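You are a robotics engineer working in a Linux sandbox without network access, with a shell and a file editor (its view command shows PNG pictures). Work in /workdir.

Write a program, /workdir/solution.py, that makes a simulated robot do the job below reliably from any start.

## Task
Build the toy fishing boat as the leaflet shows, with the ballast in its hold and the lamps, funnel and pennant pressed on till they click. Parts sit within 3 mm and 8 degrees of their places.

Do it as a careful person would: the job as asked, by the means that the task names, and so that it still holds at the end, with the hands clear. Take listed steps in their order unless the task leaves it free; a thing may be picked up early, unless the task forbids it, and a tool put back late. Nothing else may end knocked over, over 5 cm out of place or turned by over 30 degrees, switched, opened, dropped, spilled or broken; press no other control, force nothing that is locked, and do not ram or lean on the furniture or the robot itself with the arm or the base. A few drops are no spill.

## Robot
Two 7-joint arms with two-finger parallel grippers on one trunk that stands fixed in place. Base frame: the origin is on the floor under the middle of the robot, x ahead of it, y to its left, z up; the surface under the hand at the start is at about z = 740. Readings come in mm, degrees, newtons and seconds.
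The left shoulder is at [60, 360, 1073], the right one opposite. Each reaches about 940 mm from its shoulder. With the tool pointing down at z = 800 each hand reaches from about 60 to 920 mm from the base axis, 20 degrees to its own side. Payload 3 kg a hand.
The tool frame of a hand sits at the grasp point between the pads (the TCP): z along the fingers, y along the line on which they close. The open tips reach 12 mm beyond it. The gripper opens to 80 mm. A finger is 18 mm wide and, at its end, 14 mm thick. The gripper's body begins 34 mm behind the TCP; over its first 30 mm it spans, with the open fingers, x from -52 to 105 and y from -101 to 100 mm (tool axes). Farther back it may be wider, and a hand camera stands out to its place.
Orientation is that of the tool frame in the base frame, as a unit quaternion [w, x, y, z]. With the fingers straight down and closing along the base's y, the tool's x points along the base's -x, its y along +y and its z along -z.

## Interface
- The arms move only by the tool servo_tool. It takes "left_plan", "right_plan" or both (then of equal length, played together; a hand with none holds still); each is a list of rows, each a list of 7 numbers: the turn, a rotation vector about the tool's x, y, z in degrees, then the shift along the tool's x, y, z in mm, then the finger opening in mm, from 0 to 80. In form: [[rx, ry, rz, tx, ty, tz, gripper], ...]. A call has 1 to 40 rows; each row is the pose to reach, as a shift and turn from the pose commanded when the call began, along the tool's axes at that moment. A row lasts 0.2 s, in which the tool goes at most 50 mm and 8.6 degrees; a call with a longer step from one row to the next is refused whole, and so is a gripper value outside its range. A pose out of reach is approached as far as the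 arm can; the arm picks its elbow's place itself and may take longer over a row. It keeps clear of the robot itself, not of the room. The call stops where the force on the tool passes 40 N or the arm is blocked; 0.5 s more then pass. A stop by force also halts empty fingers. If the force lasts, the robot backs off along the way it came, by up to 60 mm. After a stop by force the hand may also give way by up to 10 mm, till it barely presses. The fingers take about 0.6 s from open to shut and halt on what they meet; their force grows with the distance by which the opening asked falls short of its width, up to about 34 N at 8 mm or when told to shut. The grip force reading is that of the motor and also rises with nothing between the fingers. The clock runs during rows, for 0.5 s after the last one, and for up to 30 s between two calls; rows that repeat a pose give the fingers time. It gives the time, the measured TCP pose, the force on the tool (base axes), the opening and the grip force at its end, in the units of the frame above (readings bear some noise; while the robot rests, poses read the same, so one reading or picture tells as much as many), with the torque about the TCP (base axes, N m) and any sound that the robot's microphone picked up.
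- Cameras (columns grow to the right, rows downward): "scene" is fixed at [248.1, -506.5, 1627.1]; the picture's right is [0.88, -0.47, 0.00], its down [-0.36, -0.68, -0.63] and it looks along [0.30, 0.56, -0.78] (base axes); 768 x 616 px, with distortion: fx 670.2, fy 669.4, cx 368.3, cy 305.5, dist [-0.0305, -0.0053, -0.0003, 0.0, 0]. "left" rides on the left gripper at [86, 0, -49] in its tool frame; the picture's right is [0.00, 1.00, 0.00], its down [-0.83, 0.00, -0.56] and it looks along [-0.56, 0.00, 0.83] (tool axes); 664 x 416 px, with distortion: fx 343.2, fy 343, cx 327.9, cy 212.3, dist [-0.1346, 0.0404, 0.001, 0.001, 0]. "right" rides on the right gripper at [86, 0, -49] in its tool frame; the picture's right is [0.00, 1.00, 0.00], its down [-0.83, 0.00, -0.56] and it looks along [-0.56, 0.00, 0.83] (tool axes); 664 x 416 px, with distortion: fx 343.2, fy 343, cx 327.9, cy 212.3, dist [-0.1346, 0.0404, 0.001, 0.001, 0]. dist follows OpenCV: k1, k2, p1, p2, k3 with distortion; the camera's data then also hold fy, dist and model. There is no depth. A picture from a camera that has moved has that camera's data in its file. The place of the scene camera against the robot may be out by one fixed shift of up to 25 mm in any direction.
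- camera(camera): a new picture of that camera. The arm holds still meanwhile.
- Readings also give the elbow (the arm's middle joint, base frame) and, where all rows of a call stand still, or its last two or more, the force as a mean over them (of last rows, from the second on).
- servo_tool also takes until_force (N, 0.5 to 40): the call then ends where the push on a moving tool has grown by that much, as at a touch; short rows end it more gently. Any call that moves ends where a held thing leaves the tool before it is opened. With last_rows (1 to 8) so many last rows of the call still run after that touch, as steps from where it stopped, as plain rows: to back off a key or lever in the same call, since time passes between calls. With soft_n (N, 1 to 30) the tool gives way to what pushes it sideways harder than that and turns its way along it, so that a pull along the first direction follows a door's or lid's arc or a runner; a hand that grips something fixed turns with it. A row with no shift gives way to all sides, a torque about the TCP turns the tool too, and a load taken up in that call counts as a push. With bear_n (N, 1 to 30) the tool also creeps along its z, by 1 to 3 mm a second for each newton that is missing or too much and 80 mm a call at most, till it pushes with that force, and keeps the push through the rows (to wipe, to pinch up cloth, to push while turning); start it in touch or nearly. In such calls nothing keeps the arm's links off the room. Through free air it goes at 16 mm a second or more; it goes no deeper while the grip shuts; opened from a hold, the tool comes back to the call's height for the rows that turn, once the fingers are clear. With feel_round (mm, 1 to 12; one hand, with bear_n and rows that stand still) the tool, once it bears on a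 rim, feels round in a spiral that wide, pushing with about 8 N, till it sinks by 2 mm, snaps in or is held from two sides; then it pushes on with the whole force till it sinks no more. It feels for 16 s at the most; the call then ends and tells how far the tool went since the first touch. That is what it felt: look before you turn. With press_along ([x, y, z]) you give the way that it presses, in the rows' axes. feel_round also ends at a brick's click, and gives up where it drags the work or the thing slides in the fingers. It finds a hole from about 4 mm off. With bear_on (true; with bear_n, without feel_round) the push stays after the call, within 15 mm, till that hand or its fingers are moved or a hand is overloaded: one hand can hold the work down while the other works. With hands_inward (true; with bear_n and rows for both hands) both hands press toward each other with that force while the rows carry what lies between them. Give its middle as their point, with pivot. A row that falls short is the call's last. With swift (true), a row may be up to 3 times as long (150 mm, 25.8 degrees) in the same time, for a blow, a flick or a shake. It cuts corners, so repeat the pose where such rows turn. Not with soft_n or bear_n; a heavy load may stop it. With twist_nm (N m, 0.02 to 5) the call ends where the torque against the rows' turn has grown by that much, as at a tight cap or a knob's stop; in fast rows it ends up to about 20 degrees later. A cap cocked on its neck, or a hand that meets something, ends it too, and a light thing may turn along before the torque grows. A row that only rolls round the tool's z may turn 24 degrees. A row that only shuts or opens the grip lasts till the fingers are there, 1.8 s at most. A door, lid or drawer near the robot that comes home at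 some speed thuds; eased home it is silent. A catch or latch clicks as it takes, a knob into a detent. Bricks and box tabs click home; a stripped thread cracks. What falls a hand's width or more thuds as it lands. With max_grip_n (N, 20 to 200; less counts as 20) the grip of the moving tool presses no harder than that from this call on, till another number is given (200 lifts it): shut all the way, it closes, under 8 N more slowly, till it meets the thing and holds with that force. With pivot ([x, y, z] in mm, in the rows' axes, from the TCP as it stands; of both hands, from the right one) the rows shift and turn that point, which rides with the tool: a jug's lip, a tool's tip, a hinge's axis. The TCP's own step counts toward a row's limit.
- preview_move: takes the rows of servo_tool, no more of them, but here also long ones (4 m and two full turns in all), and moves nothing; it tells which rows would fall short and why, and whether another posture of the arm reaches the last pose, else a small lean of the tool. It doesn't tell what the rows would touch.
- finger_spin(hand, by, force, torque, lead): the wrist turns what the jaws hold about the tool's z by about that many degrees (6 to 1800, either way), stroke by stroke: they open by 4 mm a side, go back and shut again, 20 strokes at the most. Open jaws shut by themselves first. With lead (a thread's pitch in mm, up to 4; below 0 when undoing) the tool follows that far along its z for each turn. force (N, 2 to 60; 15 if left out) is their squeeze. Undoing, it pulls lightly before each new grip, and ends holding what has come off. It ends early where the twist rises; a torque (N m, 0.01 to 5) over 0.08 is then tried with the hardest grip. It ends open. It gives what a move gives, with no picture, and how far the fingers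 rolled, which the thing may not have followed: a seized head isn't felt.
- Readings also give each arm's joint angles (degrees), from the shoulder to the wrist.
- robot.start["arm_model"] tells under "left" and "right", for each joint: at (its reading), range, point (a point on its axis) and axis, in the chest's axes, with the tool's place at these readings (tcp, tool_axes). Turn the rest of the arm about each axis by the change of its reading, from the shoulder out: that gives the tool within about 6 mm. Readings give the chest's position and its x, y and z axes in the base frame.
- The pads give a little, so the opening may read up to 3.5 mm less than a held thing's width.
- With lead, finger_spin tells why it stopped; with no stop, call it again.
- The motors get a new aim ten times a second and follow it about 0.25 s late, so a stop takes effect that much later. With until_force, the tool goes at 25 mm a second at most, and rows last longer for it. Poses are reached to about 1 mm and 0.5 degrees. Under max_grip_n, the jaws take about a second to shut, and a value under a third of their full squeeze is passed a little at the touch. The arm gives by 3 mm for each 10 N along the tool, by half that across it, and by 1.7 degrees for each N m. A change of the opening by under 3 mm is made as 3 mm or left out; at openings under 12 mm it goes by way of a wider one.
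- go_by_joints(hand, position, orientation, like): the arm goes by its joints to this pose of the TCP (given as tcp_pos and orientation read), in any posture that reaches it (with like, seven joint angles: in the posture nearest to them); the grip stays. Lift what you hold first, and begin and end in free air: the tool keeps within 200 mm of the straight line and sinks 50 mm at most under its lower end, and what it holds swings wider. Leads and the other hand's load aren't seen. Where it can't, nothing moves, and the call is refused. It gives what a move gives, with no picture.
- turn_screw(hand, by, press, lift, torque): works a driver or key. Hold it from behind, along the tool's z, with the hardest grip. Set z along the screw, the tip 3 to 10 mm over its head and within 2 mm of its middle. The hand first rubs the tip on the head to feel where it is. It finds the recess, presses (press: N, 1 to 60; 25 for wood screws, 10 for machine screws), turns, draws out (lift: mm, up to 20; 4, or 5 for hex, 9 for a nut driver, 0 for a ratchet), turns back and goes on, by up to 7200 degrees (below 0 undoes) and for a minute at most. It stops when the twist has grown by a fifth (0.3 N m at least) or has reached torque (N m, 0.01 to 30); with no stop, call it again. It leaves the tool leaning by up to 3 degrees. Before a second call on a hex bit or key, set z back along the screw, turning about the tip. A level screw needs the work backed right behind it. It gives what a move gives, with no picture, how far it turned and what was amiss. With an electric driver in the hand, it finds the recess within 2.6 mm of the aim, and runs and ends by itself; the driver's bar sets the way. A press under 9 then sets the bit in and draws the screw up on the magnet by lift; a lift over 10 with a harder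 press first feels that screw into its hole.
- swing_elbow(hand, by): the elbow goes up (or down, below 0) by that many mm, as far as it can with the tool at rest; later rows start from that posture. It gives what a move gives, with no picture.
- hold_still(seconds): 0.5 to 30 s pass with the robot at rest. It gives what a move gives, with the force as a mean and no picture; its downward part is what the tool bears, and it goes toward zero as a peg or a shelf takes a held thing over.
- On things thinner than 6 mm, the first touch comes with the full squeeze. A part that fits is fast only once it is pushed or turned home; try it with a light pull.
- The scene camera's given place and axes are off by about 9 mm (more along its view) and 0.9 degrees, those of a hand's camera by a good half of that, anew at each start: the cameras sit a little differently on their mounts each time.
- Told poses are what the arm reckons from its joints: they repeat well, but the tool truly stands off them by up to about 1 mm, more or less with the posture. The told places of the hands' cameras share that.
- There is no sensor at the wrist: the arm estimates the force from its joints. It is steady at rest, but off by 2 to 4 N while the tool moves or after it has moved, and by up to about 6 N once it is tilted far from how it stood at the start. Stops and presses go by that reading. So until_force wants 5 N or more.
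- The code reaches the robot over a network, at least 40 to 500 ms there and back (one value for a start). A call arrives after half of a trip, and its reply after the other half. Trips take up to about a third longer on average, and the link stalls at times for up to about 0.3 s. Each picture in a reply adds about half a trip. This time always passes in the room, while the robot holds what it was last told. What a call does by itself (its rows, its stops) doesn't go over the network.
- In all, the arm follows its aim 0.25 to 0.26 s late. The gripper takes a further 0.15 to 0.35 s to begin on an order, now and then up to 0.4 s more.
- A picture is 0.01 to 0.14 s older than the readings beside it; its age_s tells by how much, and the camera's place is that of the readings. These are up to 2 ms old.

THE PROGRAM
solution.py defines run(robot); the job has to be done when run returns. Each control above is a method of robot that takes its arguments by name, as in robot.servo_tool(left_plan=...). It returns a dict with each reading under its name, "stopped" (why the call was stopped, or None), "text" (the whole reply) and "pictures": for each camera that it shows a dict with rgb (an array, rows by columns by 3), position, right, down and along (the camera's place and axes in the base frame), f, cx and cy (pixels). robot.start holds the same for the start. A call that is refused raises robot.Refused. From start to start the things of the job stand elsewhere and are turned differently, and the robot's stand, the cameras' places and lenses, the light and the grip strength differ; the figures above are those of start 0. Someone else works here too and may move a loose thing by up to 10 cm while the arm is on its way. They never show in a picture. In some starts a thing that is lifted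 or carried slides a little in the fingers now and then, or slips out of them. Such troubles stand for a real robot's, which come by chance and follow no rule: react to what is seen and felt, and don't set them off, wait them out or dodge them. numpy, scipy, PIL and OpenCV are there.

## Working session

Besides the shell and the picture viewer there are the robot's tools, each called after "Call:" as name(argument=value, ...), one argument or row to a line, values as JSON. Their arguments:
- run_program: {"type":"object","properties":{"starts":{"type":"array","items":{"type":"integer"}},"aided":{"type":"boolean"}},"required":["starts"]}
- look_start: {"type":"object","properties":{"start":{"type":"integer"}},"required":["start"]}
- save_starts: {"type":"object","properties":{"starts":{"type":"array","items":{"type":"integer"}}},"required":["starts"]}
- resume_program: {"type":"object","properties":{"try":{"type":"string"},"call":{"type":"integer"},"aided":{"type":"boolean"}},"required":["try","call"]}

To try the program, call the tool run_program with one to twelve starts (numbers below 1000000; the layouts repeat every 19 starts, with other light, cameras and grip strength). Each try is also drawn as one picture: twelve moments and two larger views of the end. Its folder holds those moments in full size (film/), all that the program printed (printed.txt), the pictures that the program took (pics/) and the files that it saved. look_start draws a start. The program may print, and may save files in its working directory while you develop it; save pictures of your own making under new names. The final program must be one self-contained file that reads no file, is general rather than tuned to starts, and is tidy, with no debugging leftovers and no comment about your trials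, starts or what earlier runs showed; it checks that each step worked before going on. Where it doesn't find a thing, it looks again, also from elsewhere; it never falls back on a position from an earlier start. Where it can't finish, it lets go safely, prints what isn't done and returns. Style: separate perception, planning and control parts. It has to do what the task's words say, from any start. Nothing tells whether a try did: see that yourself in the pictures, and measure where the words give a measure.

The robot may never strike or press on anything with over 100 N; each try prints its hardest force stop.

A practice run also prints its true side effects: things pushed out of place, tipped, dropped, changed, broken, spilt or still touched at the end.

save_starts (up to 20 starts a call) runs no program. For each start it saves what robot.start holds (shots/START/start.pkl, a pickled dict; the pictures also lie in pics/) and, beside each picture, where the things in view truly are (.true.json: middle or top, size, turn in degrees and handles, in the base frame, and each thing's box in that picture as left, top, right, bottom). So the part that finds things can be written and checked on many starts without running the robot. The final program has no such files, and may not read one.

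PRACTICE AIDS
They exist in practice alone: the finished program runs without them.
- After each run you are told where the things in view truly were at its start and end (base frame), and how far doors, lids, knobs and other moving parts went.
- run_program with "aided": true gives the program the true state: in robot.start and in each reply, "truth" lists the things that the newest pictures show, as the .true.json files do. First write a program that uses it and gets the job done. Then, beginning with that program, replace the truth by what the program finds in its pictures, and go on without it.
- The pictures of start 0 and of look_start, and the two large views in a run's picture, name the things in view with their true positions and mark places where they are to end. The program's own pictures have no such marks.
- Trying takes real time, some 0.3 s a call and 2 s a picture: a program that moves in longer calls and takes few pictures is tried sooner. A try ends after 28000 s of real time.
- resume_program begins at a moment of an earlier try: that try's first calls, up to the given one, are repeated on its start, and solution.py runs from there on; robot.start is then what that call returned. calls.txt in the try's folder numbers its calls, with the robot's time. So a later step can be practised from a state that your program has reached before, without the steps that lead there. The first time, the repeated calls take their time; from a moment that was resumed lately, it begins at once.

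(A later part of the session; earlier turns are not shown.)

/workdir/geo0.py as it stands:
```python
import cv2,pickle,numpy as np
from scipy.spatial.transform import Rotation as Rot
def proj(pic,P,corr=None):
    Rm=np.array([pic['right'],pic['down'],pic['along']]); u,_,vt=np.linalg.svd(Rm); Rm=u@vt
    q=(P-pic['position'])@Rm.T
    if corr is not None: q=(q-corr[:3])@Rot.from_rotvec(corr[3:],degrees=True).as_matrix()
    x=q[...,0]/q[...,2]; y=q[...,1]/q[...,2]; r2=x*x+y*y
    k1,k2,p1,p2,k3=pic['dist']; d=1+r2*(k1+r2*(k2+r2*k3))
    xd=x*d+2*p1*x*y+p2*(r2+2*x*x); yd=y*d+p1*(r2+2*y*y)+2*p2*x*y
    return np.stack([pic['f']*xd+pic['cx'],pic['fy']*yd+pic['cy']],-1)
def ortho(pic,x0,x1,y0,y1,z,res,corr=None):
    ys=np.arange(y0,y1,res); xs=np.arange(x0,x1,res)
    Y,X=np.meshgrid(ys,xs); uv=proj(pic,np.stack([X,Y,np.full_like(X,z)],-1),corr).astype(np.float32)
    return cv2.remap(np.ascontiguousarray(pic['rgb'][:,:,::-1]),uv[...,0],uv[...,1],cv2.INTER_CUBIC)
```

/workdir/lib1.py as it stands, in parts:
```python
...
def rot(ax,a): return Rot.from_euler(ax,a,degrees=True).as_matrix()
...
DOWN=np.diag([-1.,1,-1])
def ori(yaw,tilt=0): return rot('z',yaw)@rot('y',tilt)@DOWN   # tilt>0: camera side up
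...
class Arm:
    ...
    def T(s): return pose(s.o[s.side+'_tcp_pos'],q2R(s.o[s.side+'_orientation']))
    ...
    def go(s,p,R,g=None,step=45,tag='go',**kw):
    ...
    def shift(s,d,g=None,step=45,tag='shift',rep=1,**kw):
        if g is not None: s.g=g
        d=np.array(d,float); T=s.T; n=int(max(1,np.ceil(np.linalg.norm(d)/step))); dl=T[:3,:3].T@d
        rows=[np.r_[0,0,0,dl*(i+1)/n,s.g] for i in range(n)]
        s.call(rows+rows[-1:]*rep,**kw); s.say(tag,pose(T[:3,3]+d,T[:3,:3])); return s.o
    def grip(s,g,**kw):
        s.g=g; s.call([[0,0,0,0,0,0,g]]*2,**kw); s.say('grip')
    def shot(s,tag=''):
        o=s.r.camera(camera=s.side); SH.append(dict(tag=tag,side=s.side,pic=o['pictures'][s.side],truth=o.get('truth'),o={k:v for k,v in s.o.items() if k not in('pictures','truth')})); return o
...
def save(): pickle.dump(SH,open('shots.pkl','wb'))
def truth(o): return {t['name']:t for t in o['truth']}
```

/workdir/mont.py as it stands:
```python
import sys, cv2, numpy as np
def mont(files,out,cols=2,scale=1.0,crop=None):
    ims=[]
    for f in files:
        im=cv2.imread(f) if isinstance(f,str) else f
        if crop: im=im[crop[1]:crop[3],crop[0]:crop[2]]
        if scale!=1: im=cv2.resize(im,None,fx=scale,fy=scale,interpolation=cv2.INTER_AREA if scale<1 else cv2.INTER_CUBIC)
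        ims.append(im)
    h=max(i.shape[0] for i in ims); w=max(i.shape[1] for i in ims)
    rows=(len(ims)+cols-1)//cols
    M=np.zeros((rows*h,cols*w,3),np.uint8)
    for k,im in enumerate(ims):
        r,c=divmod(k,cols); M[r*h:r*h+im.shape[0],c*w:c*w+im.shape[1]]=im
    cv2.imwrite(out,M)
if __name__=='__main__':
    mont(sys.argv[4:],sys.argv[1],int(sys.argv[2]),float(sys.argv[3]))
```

View /workdir/v/a.png

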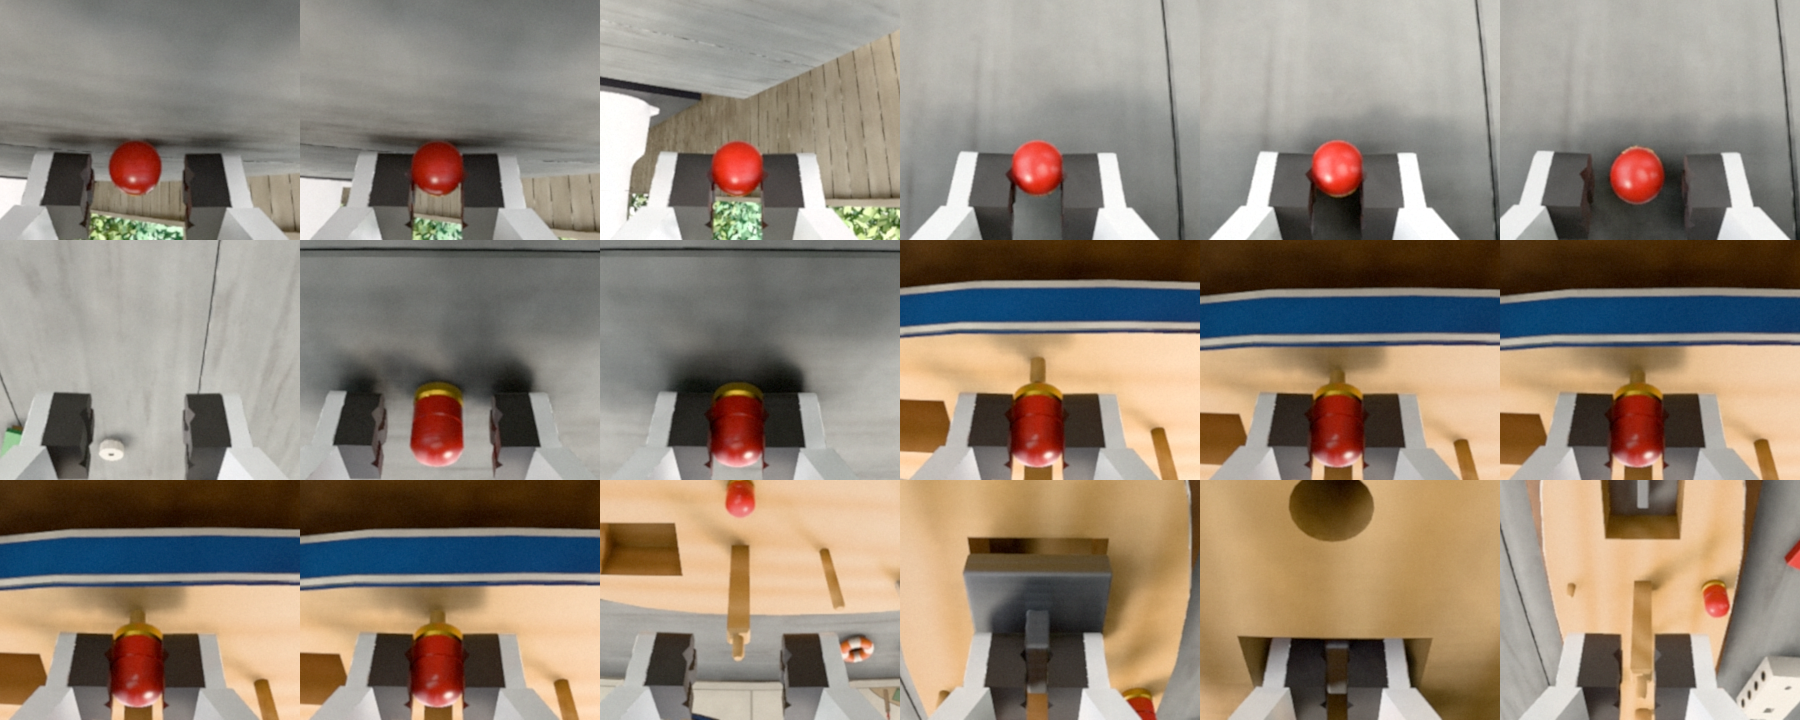

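```bash
cd /workdir; python - <<'E'
import pickle
S=pickle.load(open('runs/012_start0/shots.pkl','rb'))
for t in S[-1]['truth']: print(t)
E
cat > exp3.py <<'E'
def tr(a,n):
    t=truth(a.shot(n)).get(n); 
    print(n,t and (t['centre'],t['yaw'],t['tilt'],t['foot_top_z'])); return t
def erect(a,c,yaw,s,t0,t1,g,n,h=16.0,spot=(430,-330),y1=90):
    d=rot('z',yaw)[:,0]; O=ori(yaw+180,t0); p=np.r_[c[:2]+d[:2]*s,740+h]
    a.go([*a.T[:2,3],950],a.T[:3,:3]); a.go([*p[:2],950],O,g); a.go(p+[0,0,15],O); a.go(p,O,step=4,until_force=6); a.shot(n); a.grip(0); tr(a,n); print('w',a.o['right_width'],a.o['right_force'])
    a.go([*p[:2],900],O); O=ori(y1,t1); a.go([*spot,900],O); a.go([*spot,770],O); a.shift([0,0,-22],step=1,until_force=5); print('touch',a.T[:3,3])
    tr(a,n); a.grip(g); tr(a,n); a.shift([0,0,120],step=20); a.go([*spot,880],ori(y1)); return tr(a,n)
def press(R,q,fs):
    for f in fs:
        R.shift([0,0,-20],step=1,until_force=f); print(f,R.T[:3,3]-q,R.o['right_force'],[e[:60] for e in R.extra if 'stopped in' not in e],R.o['right_width'])
        if 'click' in R.o['text']: break
def run(robot):
    R=Arm(robot,'right'); L=Arm(robot,'left')
    L.go([400,400,1080],DOWN)
    # layout 3: hull (610,-50); pennant (403,-53) -32; roof lamp (445,-180) -73; funnel (493,-42) -43
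    t=erect(R,np.array([445,-180.]),-73,13-10,-31,50,26,'roof lamp',spot=(400,-330))
    p=np.array(t['centre']); O=ori(0)
    p[0]+=2
    R.go([*p[:2],830],O,30); R.go([*p[:2],756],O,step=15);R.go([*p[:2],756],O); tr(R,'roof lamp'); R.grip(0); tr(R,'roof lamp'); print('w',R.o['right_width'],R.T[:3,3]); R.go([*p[:2],920],O)
    t=tr(R,'roof lamp'); off=R.T[:3,:3].T@(np.array(t['centre'])-R.T[:3,3]); print(off); O=ori(-45)
    q=np.array([610-42,-50-6,798+10.])-O@off; R.go(q+[0,0,100],O); R.go(q+[0,0,25],O); R.go(q+[0,0,12],O); R.go(q+[0,0,12],O);R.shot('g')
    press(R,q,(5,8,12,16,20,25,30)); tr(R,'roof lamp')
    R.shift([0,0,4],step=.5,until_force=8); print('pull',R.T[:3,3]-q,R.extra); tr(R,'roof lamp')
    R.grip(24); R.shift([0,0,80]); tr(R,'roof lamp')
    t=erect(R,np.array([403,-53.]),-122,10-17.5,-31,50,24,'pennant',spot=(400,-330))
    save()
E
cat lib1.py exp3.py > solution.py
```

```text
{'name': 'ballast weight', 'centre': [610.0, 33.0, 779.0], 'size': [50.0, 38.0, 20.0], 'yaw': 90.0, 'tilt': 0, 'foot_top_z': [769.0, 789.0]}
{'name': 'hatch cover', 'centre': [543.0, -148.0, 751.0], 'size': [58.0, 48.0, 23.0], 'yaw': 68.0, 'tilt': 0, 'foot_top_z': [740.0, 763.0]}
{'name': 'deck house', 'centre': [468.0, 300.0, 752.0], 'size': [90.0, 52.0, 24.0], 'yaw': 79.0, 'tilt': 0, 'foot_top_z': [740.0, 764.0]}
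{'name': 'wheelhouse', 'centre': [679.0, 399.0, 753.0], 'size': [42.0, 42.0, 26.0], 'yaw': 76.0, 'tilt': 0, 'foot_top_z': [740.0, 766.0]}
{'name': 'wheelhouse roof', 'centre': [468.0, 108.0, 744.0], 'size': [50.0, 50.0, 9.0], 'yaw': -25.0, 'tilt': 0, 'foot_top_z': [740.0, 749.0]}
{'name': 'net drum', 'centre': [700.0, 325.0, 755.0], 'size': [30.0, 64.0, 30.0], 'yaw': 121.0, 'tilt': 0, 'foot_top_z': [740.0, 770.0]}
{'name': 'toy lifebuoy', 'centre': [784.0, 209.0, 745.0], 'size': [36.0, 36.0, 10.0], 'yaw': 125.0, 'tilt': 0, 'foot_top_z': [740.0, 750.0]}
{'name': 'mast', 'centre': [662.0, -196.0, 809.0], 'size': [12.0, 12.0, 122.0], 'yaw': -61.0, 'tilt': 0, 'foot_top_z': [748.0, 870.0]}
{'name': 'lookout tub', 'centre': [453.0, -150.0, 747.0], 'size': [24.0, 24.0, 14.0], 'yaw': -123.0, 'tilt': 0, 'foot_top_z': [740.0, 754.0]}
{'name': 'roof lamp', 'centre': [381.0, 26.0, 747.0], 'size': [14.0, 14.0, 20.0], 'yaw': 42.0, 'tilt': 91, 'foot_top_z': [740.0, 754.0]}
{'name': 'port lamp', 'centre': [568.0, 94.0, 807.0], 'size': [14.0, 14.0, 20.0], 'yaw': 87.0, 'tilt': 0, 'foot_top_z': [797.0, 817.0]}
{'name': 'starboard lamp', 'centre': [738.0, -99.0, 747.0], 'size': [14.0, 14.0, 20.0], 'yaw': 138.0, 'tilt': 91, 'foot_top_z': [740.0, 754.0]}
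{'name': 'ship funnel', 'centre': [805.0, 288.0, 752.0], 'size': [24.0, 24.0, 38.0], 'yaw': 45.0, 'tilt': 90, 'foot_top_z': [740.0, 764.0]}
{'name': 'pennant', 'centre': [576.0, -271.0, 745.0], 'size': [42.0, 15.0, 35.0], 'yaw': 109.0, 'tilt': 99, 'foot_top_z': [732.0, 758.0]}
{'name': 'toy hull', 'centre': [610.0, 100.0, 809.0], 'size': [350.0, 110.0, 113.0], 'yaw': -90.0, 'tilt': 0, 'foot_top_z': [752.0, 865.0]}
{'name': 'mast block', 'centre': [662.0, -196.0, 754.0], 'size': [60.0, 60.0, 28.0], 'yaw': -61.0, 'tilt': 0, 'foot_top_z': [740.0, 768.0]}
```

Call:
run_program(
  starts=[3],
  aided=true,
)

```text
start 3: the program ran to its end; ended at 109 s after 61 calls; force stops 0; side effects: none; picture: runs/013_start3/film.png
truly, at the start (base frame, mm): ballast weight middle [526.0, -332.0, 750.0], turned 26.0 degrees; hatch cover middle [702.0, -429.0, 751.0], turned -89.0 degrees; deck house middle [655.0, 260.0, 752.0], turned -139.0 degrees; wheelhouse middle [529.0, 259.0, 753.0], turned -167.0 degrees; wheelhouse roof middle [730.0, 12.0, 744.0], turned -173.0 degrees; net drum middle [743.0, 88.0, 755.0], turned 98.0 degrees; toy lifebuoy middle [453.0, 165.0, 745.0], turned 3.0 degrees; mast middle [730.0, -277.0, 809.0], turned -56.0 degrees; lookout tub middle [512.0, -429.0, 747.0], turned 93.0 degrees; roof lamp middle [445.0, -180.0, 747.0], turned -73.0 degrees; port lamp middle [647.0, -368.0, 747.0], turned 64.0 degrees; starboard lamp middle [887.0, -265.0, 747.0], turned 49.0 degrees; ship funnel middle [493.0, -42.0, 752.0], turned -43.0 degrees; pennant middle [403.0, -53.0, 745.0], turned -32.0 degrees; toy hull middle [610.0, -50.0, 809.0], turned -90.0 degrees; mast block middle [730.0, -277.0, 754.0], turned -56.0 degrees
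truly, at the end (base frame, mm): ballast weight middle [526.0, -332.0, 750.0], turned 26.0 degrees; hatch cover middle [702.0, -429.0, 751.0], turned -89.0 degrees; deck house middle [655.0, 260.0, 752.0], turned -139.0 degrees; wheelhouse middle [529.0, 259.0, 753.0], turned -167.0 degrees; wheelhouse roof middle [730.0, 12.0, 744.0], turned -173.0 degrees; net drum middle [743.0, 88.0, 755.0], turned 98.0 degrees; toy lifebuoy middle [453.0, 165.0, 745.0], turned 3.0 degrees; mast middle [730.0, -277.0, 809.0], turned -56.0 degrees; lookout tub middle [512.0, -429.0, 747.0], turned 93.0 degrees; roof lamp middle [568.0, -56.0, 807.0], turned 43.0 degrees; port lamp middle [647.0, -368.0, 747.0], turned 64.0 degrees; starboard lamp middle [887.0, -265.0, 747.0], turned 49.0 degrees; ship funnel middle [493.0, -42.0, 752.0], turned -43.0 degrees; pennant middle [403.0, -53.0, 745.0], turned -32.0 degrees; mast block middle [730.0, -277.0, 754.0], turned -56.0 degrees; toy hull middle [610.0, -50.0, 809.0], turned -90.0 degrees
roof lamp ([445.0, -180.0, 747.0], -130.0, 91, [740.0, 755.0])
w 13.4 [1.0, -1.4, -0.9]
touch [ 399.2 -330.   754.7]
roof lamp ([399.0, -338.0, 751.0], 92.0, 10, [740.0, 763.0])
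roof lamp ([399.0, -336.0, 750.0], 88.0, 0, [740.0, 760.0])
roof lamp ([399.0, -336.0, 750.0], 88.0, 0, [740.0, 760.0])
roof lamp ([399.0, -336.0, 750.0], 88.0, 0, [740.0, 760.0])
roof lamp ([399.0, -336.0, 750.0], 88.0, 0, [740.0, 760.0])
w 13.3 [ 401.2 -335.8  756. ]
roof lamp ([398.0, -336.0, 914.0], 87.0, 0, [904.0, 924.0])
[ 1.84 -0.11  6.19]
5 [ 0.22 -0.08 -1.19] [0.4, 1.5, 0.1] [] 13.3
8 [ 0.12 -0.58 -1.19] [0.4, 1.3, 0.7] [] 13.3
12 [ 0.32 -0.18 -1.19] [0.3, 0.8, 0.7] [] 13.3
16 [ 0.62 -0.38 -1.19] [0.3, 0.7, 0.4] [] 13.3
20 [ 0.72 -0.48 -1.19] [0.2, 0.2, 0.6] [] 13.3
25 [ 0.62 -0.08 -1.19] [0.1, 2.0, 1.8] [] 13.3
30 [ 0.82 -0.48 -1.19] [-0.2, 1.5, 0.1] [] 13.3
roof lamp ([569.0, -56.0, 807.0], 43.0, 0, [797.0, 817.0])
pull [-0.08 -0.48  2.41] []
roof lamp ([568.0, -56.0, 811.0], 43.0, 0, [801.0, 821.0])
roof lamp ([568.0, -56.0, 807.0], 43.0, 0, [797.0, 817.0])
pennant ([403.0, -53.0, 745.0], -32.0, 99, [732.0, 758.0])
w 0.0 [1.1, -0.6, -2.1]
touch [ 399.7 -330.1  754.6]
pennant ([403.0, -53.0, 745.0], -32.0, 99, [732.0, 758.0])
pennant ([403.0, -53.0, 745.0], -32.0, 99, [732.0, 758.0])
pennant ([403.0, -53.0, 745.0], -32.0, 99, [732.0, 758.0])
```

```bash
cd /workdir; tail -14 runs/013_start3/log.txt | cut -c1-330 | head -8
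cat > exp4.py <<'E'
exec(open('/dev/null').read())
E
python - <<'E'
s=open('exp3.py').read(); s=s[:s.index('def run(robot)')]
s+='''
def run(robot):
    R=Arm(robot,'right'); L=Arm(robot,'left')
    L.go([400,400,1080],DOWN)
    # layout 2: hull (610,50); starboard lamp (429,-15) 126; pennant (450,-194) 27
    R.go([429,-100,1000],ori(90))
    t=erect(R,np.array([450,-194.]),-63,10-17.5,-31,50,24,'pennant',spot=(400,-400))
    R.go([429,-100,1000],ori(0))
    t=erect(R,np.array([429,-15.]),126,13-10,-31,50,26,'starboard lamp',spot=(400,-300))
    p=np.array(t['centre']); O=ori(0)
    R.go([*p[:2],830],O,30); R.go([*p[:2],756],O,step=15);R.go([*p[:2],756],O); R.grip(0); print('w',R.o['right_width'],R.T[:3,3]); R.go([*p[:2],920],O)
    t=tr(R,'starboard lamp'); off=R.T[:3,:3].T@(np.array(t['centre'])-R.T[:3,3]); print(off); O=ori(-45)
    q=np.array([610-42,50-6,797+10.])-O@off; R.go(q+[0,0,100],O); R.go(q+[0,0,25],O); R.go(q+[0,0,12],O); R.go(q+[0,0,12],O);R.shot('g')
    press(R,q,(5,8,12,16,20,25,30)); tr(R,'starboard lamp'); print(R.o['text'][-300:],list(R.o))
    R.shift([0,0,4],step=.5,until_force=8); print('pull',R.T[:3,3]-q,R.extra); tr(R,'starboard lamp')
    R.grip(24); R.shift([0,0,80]); tr(R,'starboard lamp')
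    save()
'''
open('exp4.py','w').write(s)
E
cat lib1.py exp4.py > solution.py
```

```text
grip right 76.4 [569.3 -57.7 816.5]  F [0.8, 2.0, -1.1] w 24.3 0.1 q [22.1, 30.5, 8.4, 117.6, -7.6, 32.3, 80.7] []
shift right 77.8 [569.5 -58.3 896.3] err [ 0.2 -0.6 -0.2] [-0.11  0.04  0.  ] F [0.0, 1.0, -1.5] w 24.3 0.1 q [21.1, 21.2, 9.8, 118.1, -5.1, 41.0, 78.9] []
go right 79.6 [568.9 -57.6 950.8] err [-0.6  0.7  0.8] [0. 0. 0.] F [0.8, 0.7, -1.3] w 24.3 0.0 q [20.7, 15.8, 10.4, 116.7, -3.6, 47.6, 78.0] []
go right 84.2 [407.6 -46.5 949.7] err [ 0.63  0.14 -0.3 ] [ 0.04  0.16 -0.25] F [2.3, -0.6, -1.9] w 24.3 0.0 q [30.3, -5.8, 20.0, 152.7, 71.4, 6.1, -76.8] []
go right 86.1 [407.7 -47.2 770.6] err [ 0.73 -0.56 -0.4 ] [-0.09 -0.24  0.06] F [0.7, -1.5, -2.1] w 24.3 0.0 q [50.3, 25.9, -4.7, 134.3, 144.1, 13.2, -154.1] []
go right 87.3 [407.9 -46.9 770.1] err [ 0.93 -0.26 14.1 ] [-0.08 -0.2  -0.09] F [1.1, -0.6, -1.7] w 24.1 0.1 q [50.4, 26.0, -4.7, 134.2, 144.0, 13.2, -154.0] ["stopped in row 2 (right hand): the force on the tool changed by as much as was asked; the commanded pose now lies on the row's line, as far along as the tool got"]
grip right 89.3 [407.8 -47.  770.1]  F [1.1, -0.6, -2.1] w 0.0 22.2 q [50.4, 26.0, -4.7, 134.2, 144.0, 13.2, -154.0] []
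go right 91.3 [406.3 -46.7 899.6] err [-0.67 -0.06 -0.4 ] [ 0.06  0.01 -0.02] F [0.7, -1.6, -2.3] w 0.0 22.7 q [39.4, 4.2, 11.7, 145.7, 102.3, 3.0, -108.6] []
```

Call:
run_program(
  starts=[2],
  aided=true,
)

```text
start 2: the program ran to its end; ended at 104 s after 62 calls; force stops 0; side effects: none; picture: runs/014_start2/film.png
truly, at the start (base frame, mm): ballast weight middle [543.0, -239.0, 750.0], turned -86.0 degrees; hatch cover middle [461.0, 56.0, 751.0], turned 71.0 degrees; deck house middle [371.0, 227.0, 752.0], turned -130.0 degrees; wheelhouse middle [615.0, 332.0, 753.0], turned -64.0 degrees; wheelhouse roof middle [694.0, 420.0, 744.0], turned -89.0 degrees; net drum middle [718.0, 221.0, 755.0], turned -64.0 degrees; toy lifebuoy middle [798.0, 337.0, 745.0], turned -75.0 degrees; mast middle [723.0, -178.0, 809.0], turned -103.0 degrees; lookout tub middle [761.0, -269.0, 747.0], turned -169.0 degrees; roof lamp middle [679.0, -249.0, 747.0], turned -138.0 degrees; port lamp middle [464.0, 150.0, 747.0], turned 50.0 degrees; starboard lamp middle [429.0, -15.0, 747.0], turned 126.0 degrees; ship funnel middle [784.0, 25.0, 752.0], turned 11.0 degrees; toy hull middle [610.0, 50.0, 809.0], turned -90.0 degrees; mast block middle [723.0, -178.0, 754.0], turned -103.0 degrees
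truly, at the end (base frame, mm): ballast weight middle [543.0, -239.0, 750.0], turned -86.0 degrees; hatch cover middle [461.0, 56.0, 751.0], turned 71.0 degrees; deck house middle [371.0, 227.0, 752.0], turned -130.0 degrees; wheelhouse middle [615.0, 332.0, 753.0], turned -64.0 degrees; wheelhouse roof middle [694.0, 420.0, 744.0], turned -89.0 degrees; net drum middle [718.0, 221.0, 755.0], turned -64.0 degrees; toy lifebuoy middle [798.0, 337.0, 745.0], turned -75.0 degrees; mast middle [723.0, -178.0, 809.0], turned -103.0 degrees; lookout tub middle [761.0, -269.0, 747.0], turned -169.0 degrees; roof lamp middle [679.0, -249.0, 747.0], turned -138.0 degrees; port lamp middle [464.0, 150.0, 747.0], turned 50.0 degrees; starboard lamp middle [567.0, 45.0, 807.0], turned 43.0 degrees; ship funnel middle [784.0, 25.0, 752.0], turned 11.0 degrees; pennant middle [453.0, -194.0, 745.0], turned 26.0 degrees; toy hull middle [609.0, 51.0, 809.0], turned -90.0 degrees; mast block middle [723.0, -178.0, 754.0], turned -103.0 degrees
pennant ([453.0, -194.0, 745.0], 26.0, 99, [732.0, 758.0])
w 0.0 [-0.5, 3.0, 1.6]
touch [ 398.8 -398.9  754.3]
pennant None
pennant None
pennant ([453.0, -194.0, 745.0], 26.0, 99, [732.0, 758.0])
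starboard lamp ([430.0, -15.0, 747.0], -173.0, 91, [740.0, 755.0])
w 13.3 [2.3, -0.5, 0.5]
touch [ 400.8 -299.5  755.7]
starboard lamp ([401.0, -308.0, 751.0], 88.0, 10, [740.0, 762.0])
starboard lamp ([400.0, -307.0, 750.0], 89.0, 0, [740.0, 760.0])
starboard lamp ([400.0, -307.0, 750.0], 89.0, 0, [740.0, 760.0])
w 13.3 [ 400.  -307.9  756.4]
starboard lamp ([399.0, -306.0, 913.0], 89.0, 0, [903.0, 923.0])
[0.11 0.38 6.3 ]
5 [0.29 0.64 1.2 ] [1.3, 2.2, 0.2] [] 13.3
8 [0.29 0.64 1.2 ] [1.7, 2.7, 0.5] [] 13.3
12 [0.19 0.74 1.2 ] [2.2, 1.3, 0.8] [] 13.3
16 [ 0.09  0.34 -0.  ] [3.5, 2.5, -0.2] ['heard: snap'] 13.3
20 [ 0.09  0.34 -0.  ] [3.6, 1.9, 0.5] [] 13.3
25 [ 0.09  0.44 -0.  ] [3.1, 1.8, 1.0] [] 13.3
30 [-0.01  0.34 -0.2 ] [1.8, 1.8, 0.5] [] 13.3
starboard lamp ([568.0, 44.0, 807.0], 43.0, 0, [797.0, 817.0])
he tool's z of: [60.0, -330.0]
chest position: [-0.0, 0.1, 1073.2]
chest axes: [[1.0, 0.0, 0.0001], [0.0, 1.0, 0.0], [-0.0001, 0.0, 1.0]]
stopped in row 14 (right hand): the force on the tool changed by as much as was asked; the commanded pose now lies on the row's line, as far along as the tool got ['stopped', 'text', 'clock', 'left_tcp_pos', 'left_orientation', 'left_force', 'left_torque', 'left_width', 'left_grip_force', 'left_joint angles', 'left_elbow', 'right_tcp_pos', 'right_orientation', 'right_force', 'right_torque', 'right_width', 'right_grip_force', 'right_joint angles', 'right_elbow', "right joints allow a turn about the tool's z of", 'chest position', 'chest axes', 'stopped in row 14 (right hand)', 'truth', 'pictures']
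pull [-0.41  0.74  1.1 ] []
starboard lamp ([568.0, 45.0, 809.0], 43.0, 0, [799.0, 819.0])
starboard lamp ([567.0, 45.0, 807.0], 43.0, 0, [797.0, 817.0])
```

```bash
cd /workdir; sed -n '2,9p' runs/014_start2/log.txt | cut -c1-260; python - <<'E'
import pickle,cv2,numpy as np
from mont import mont
S=pickle.load(open('runs/014_start2/shots.pkl','rb'))
print(S[0]['o']['text'][-900:])
mont([(255*(s['pic']['rgb'][176:,130:530,::-1]/255)**.8).astype(np.uint8) for s in S[:2]],'v/a.png',2,1.5)
E
```

```text
go right 5.0 [ 428.4 -100.5 1000.4] err [-0.6 -0.5  0.4] [-0.24 -0.08  0.  ] F [1.5, 1.5, 0.4] w 80.0 0.0 q [22.6, -11.4, 12.5, 142.4, 3.1, 48.8, -57.1] []
go right 6.2 [ 428.7 -100.7  949.4] err [ 0.3 -0.2 -0.6] [ 0.08  0.08 -0.16] F [2.4, 0.7, 0.3] w 80.0 0.1 q [22.3, -5.7, 12.9, 145.2, 1.8, 40.5, -56.0] []
go right 8.6 [ 446.8 -186.2  949.8] err [ 0.2   1.12 -0.2 ] [ 0.37 -0.26  0.23] F [0.2, 3.1, 1.2] w 23.8 0.1 q [19.6, -5.4, -5.3, 145.2, 38.0, 54.1, -129.5] []
go right 10.1 [ 445.8 -189.3  771.4] err [-0.8  -1.98  0.4 ] [-0.29  0.05  0.12] F [-0.1, 2.6, 1.7] w 23.8 0.0 q [18.5, 22.5, -0.8, 141.0, 57.4, 37.2, -152.1] []
go right 11.2 [ 445.6 -188.   769.1] err [-1.   -0.68 13.1 ] [-0.26  0.16  0.04] F [-0.9, 2.8, 2.4] w 23.8 0.6 q [18.4, 22.9, -0.5, 140.8, 57.6, 37.0, -152.1] ["stopped in row 2 (right hand): the force on the tool changed by as much as was asked; the commanded
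grip right 12.7 [ 445.9 -188.1  769.4]  F [-0.5, 3.0, 1.6] w 0.0 21.8 q [18.4, 22.8, -0.6, 140.8, 57.6, 37.0, -152.1] []
go right 14.3 [ 446.9 -187.8  899.6] err [ 0.3  -0.48 -0.4 ] [ 0.15  0.25 -0.21] F [-1.7, 1.9, -1.0] w 0.0 21.9 q [18.5, 1.6, -3.5, 145.5, 42.6, 48.7, -134.8] []
go right 18.1 [ 400.8 -400.6  899.5] err [ 0.8 -0.6 -0.5] [-0.05 -0.18 -0.  ] F [2.4, 1.2, -0.3] w 0.0 22.8 q [5.9, -4.9, 7.4, 157.8, -58.6, 60.0, -30.8] []
7, 399.8, 1079.9]
left_orientation: [-0.001, 0.001, 1.0, 0.001]
left_force: [-0.2, 0.6, -0.5]
left_torque: [-0.06, 0.06, 0.02]
left_width: 80.0
left_grip_force: 0.0
left_joint angles: [-0.6, -38.0, -5.6, 152.6, -3.8, 65.4, -3.4]
left_elbow: [-70.1, 366.8, 1372.1]
right_tcp_pos: [445.6, -188.0, 769.1]
right_orientation: [-0.137, 0.822, -0.504, -0.228]
right_force: [-0.9, 2.8, 2.4]
right_torque: [-0.37, -0.14, 0.07]
right_width: 23.8
right_grip_force: 0.6
right_joint angles: [18.4, 22.9, -0.5, 140.8, 57.6, 37.0, -152.1]
right_elbow: [248.9, -297.9, 1331.9]
right joints allow a turn about the tool's z of: [270.0, -60.0]
chest position: [0.1, -0.0, 1073.2]
chest axes: [[1.0, 0.0, 0.0001], [0.0, 1.0, 0.0001], [-0.0001, -0.0001, 1.0]]
stopped in row 2 (right hand): the force on the tool changed by as much as was asked; the commanded pose now lies on the row's line, as far along as the tool got
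```

View /workdir/v/a.png

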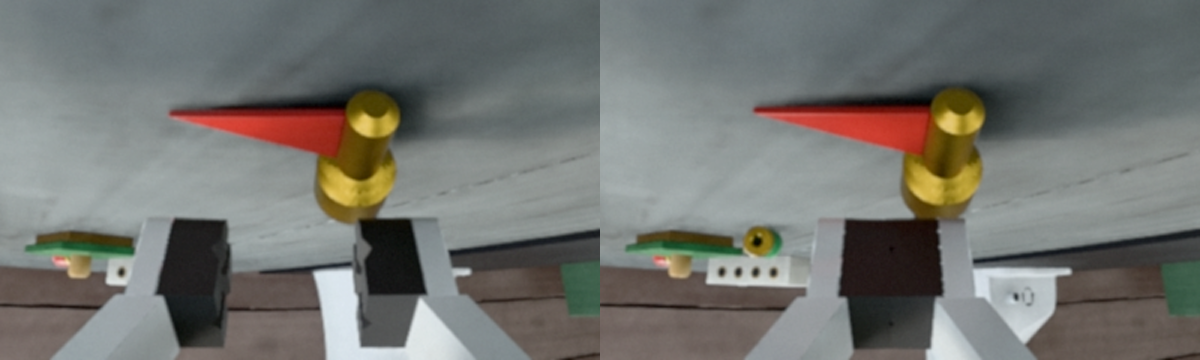

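```bash
cd /workdir; python - <<'E'
import pickle,cv2,numpy as np,json
from mont import mont
from geo0 import proj
rows=[]
for name in ('ballast weight','roof lamp','lookout tub','ship funnel','pennant','starboard lamp','port lamp','mast','wheelhouse','net drum'):
    for st in range(19):
        S=[s for s in pickle.load(open(f'data/s{st}.pkl','rb')) if s['tag']=='survey']
        c=[t for s in S for t in s['truth'] if t['name']==name][0]['centre']; c=np.array(c)
        best=None
        for s in S:
            uv=proj(s['pic'],c); d=np.linalg.norm(c-s['pic']['position'])
            if 45<uv[0]<620 and 45<uv[1]<290 and (best is None or d<best[0]): best=(d,s,uv)
        if best is None: rows.append(np.zeros((90,90,3),np.uint8)); continue
        u,v=best[2].astype(int); rows.append(best[1]['pic']['rgb'][v-45:v+45,u-45:u+45,::-1])
mont(rows,'v/a.png',19,1.0)
E
```

```text
(no output)
```

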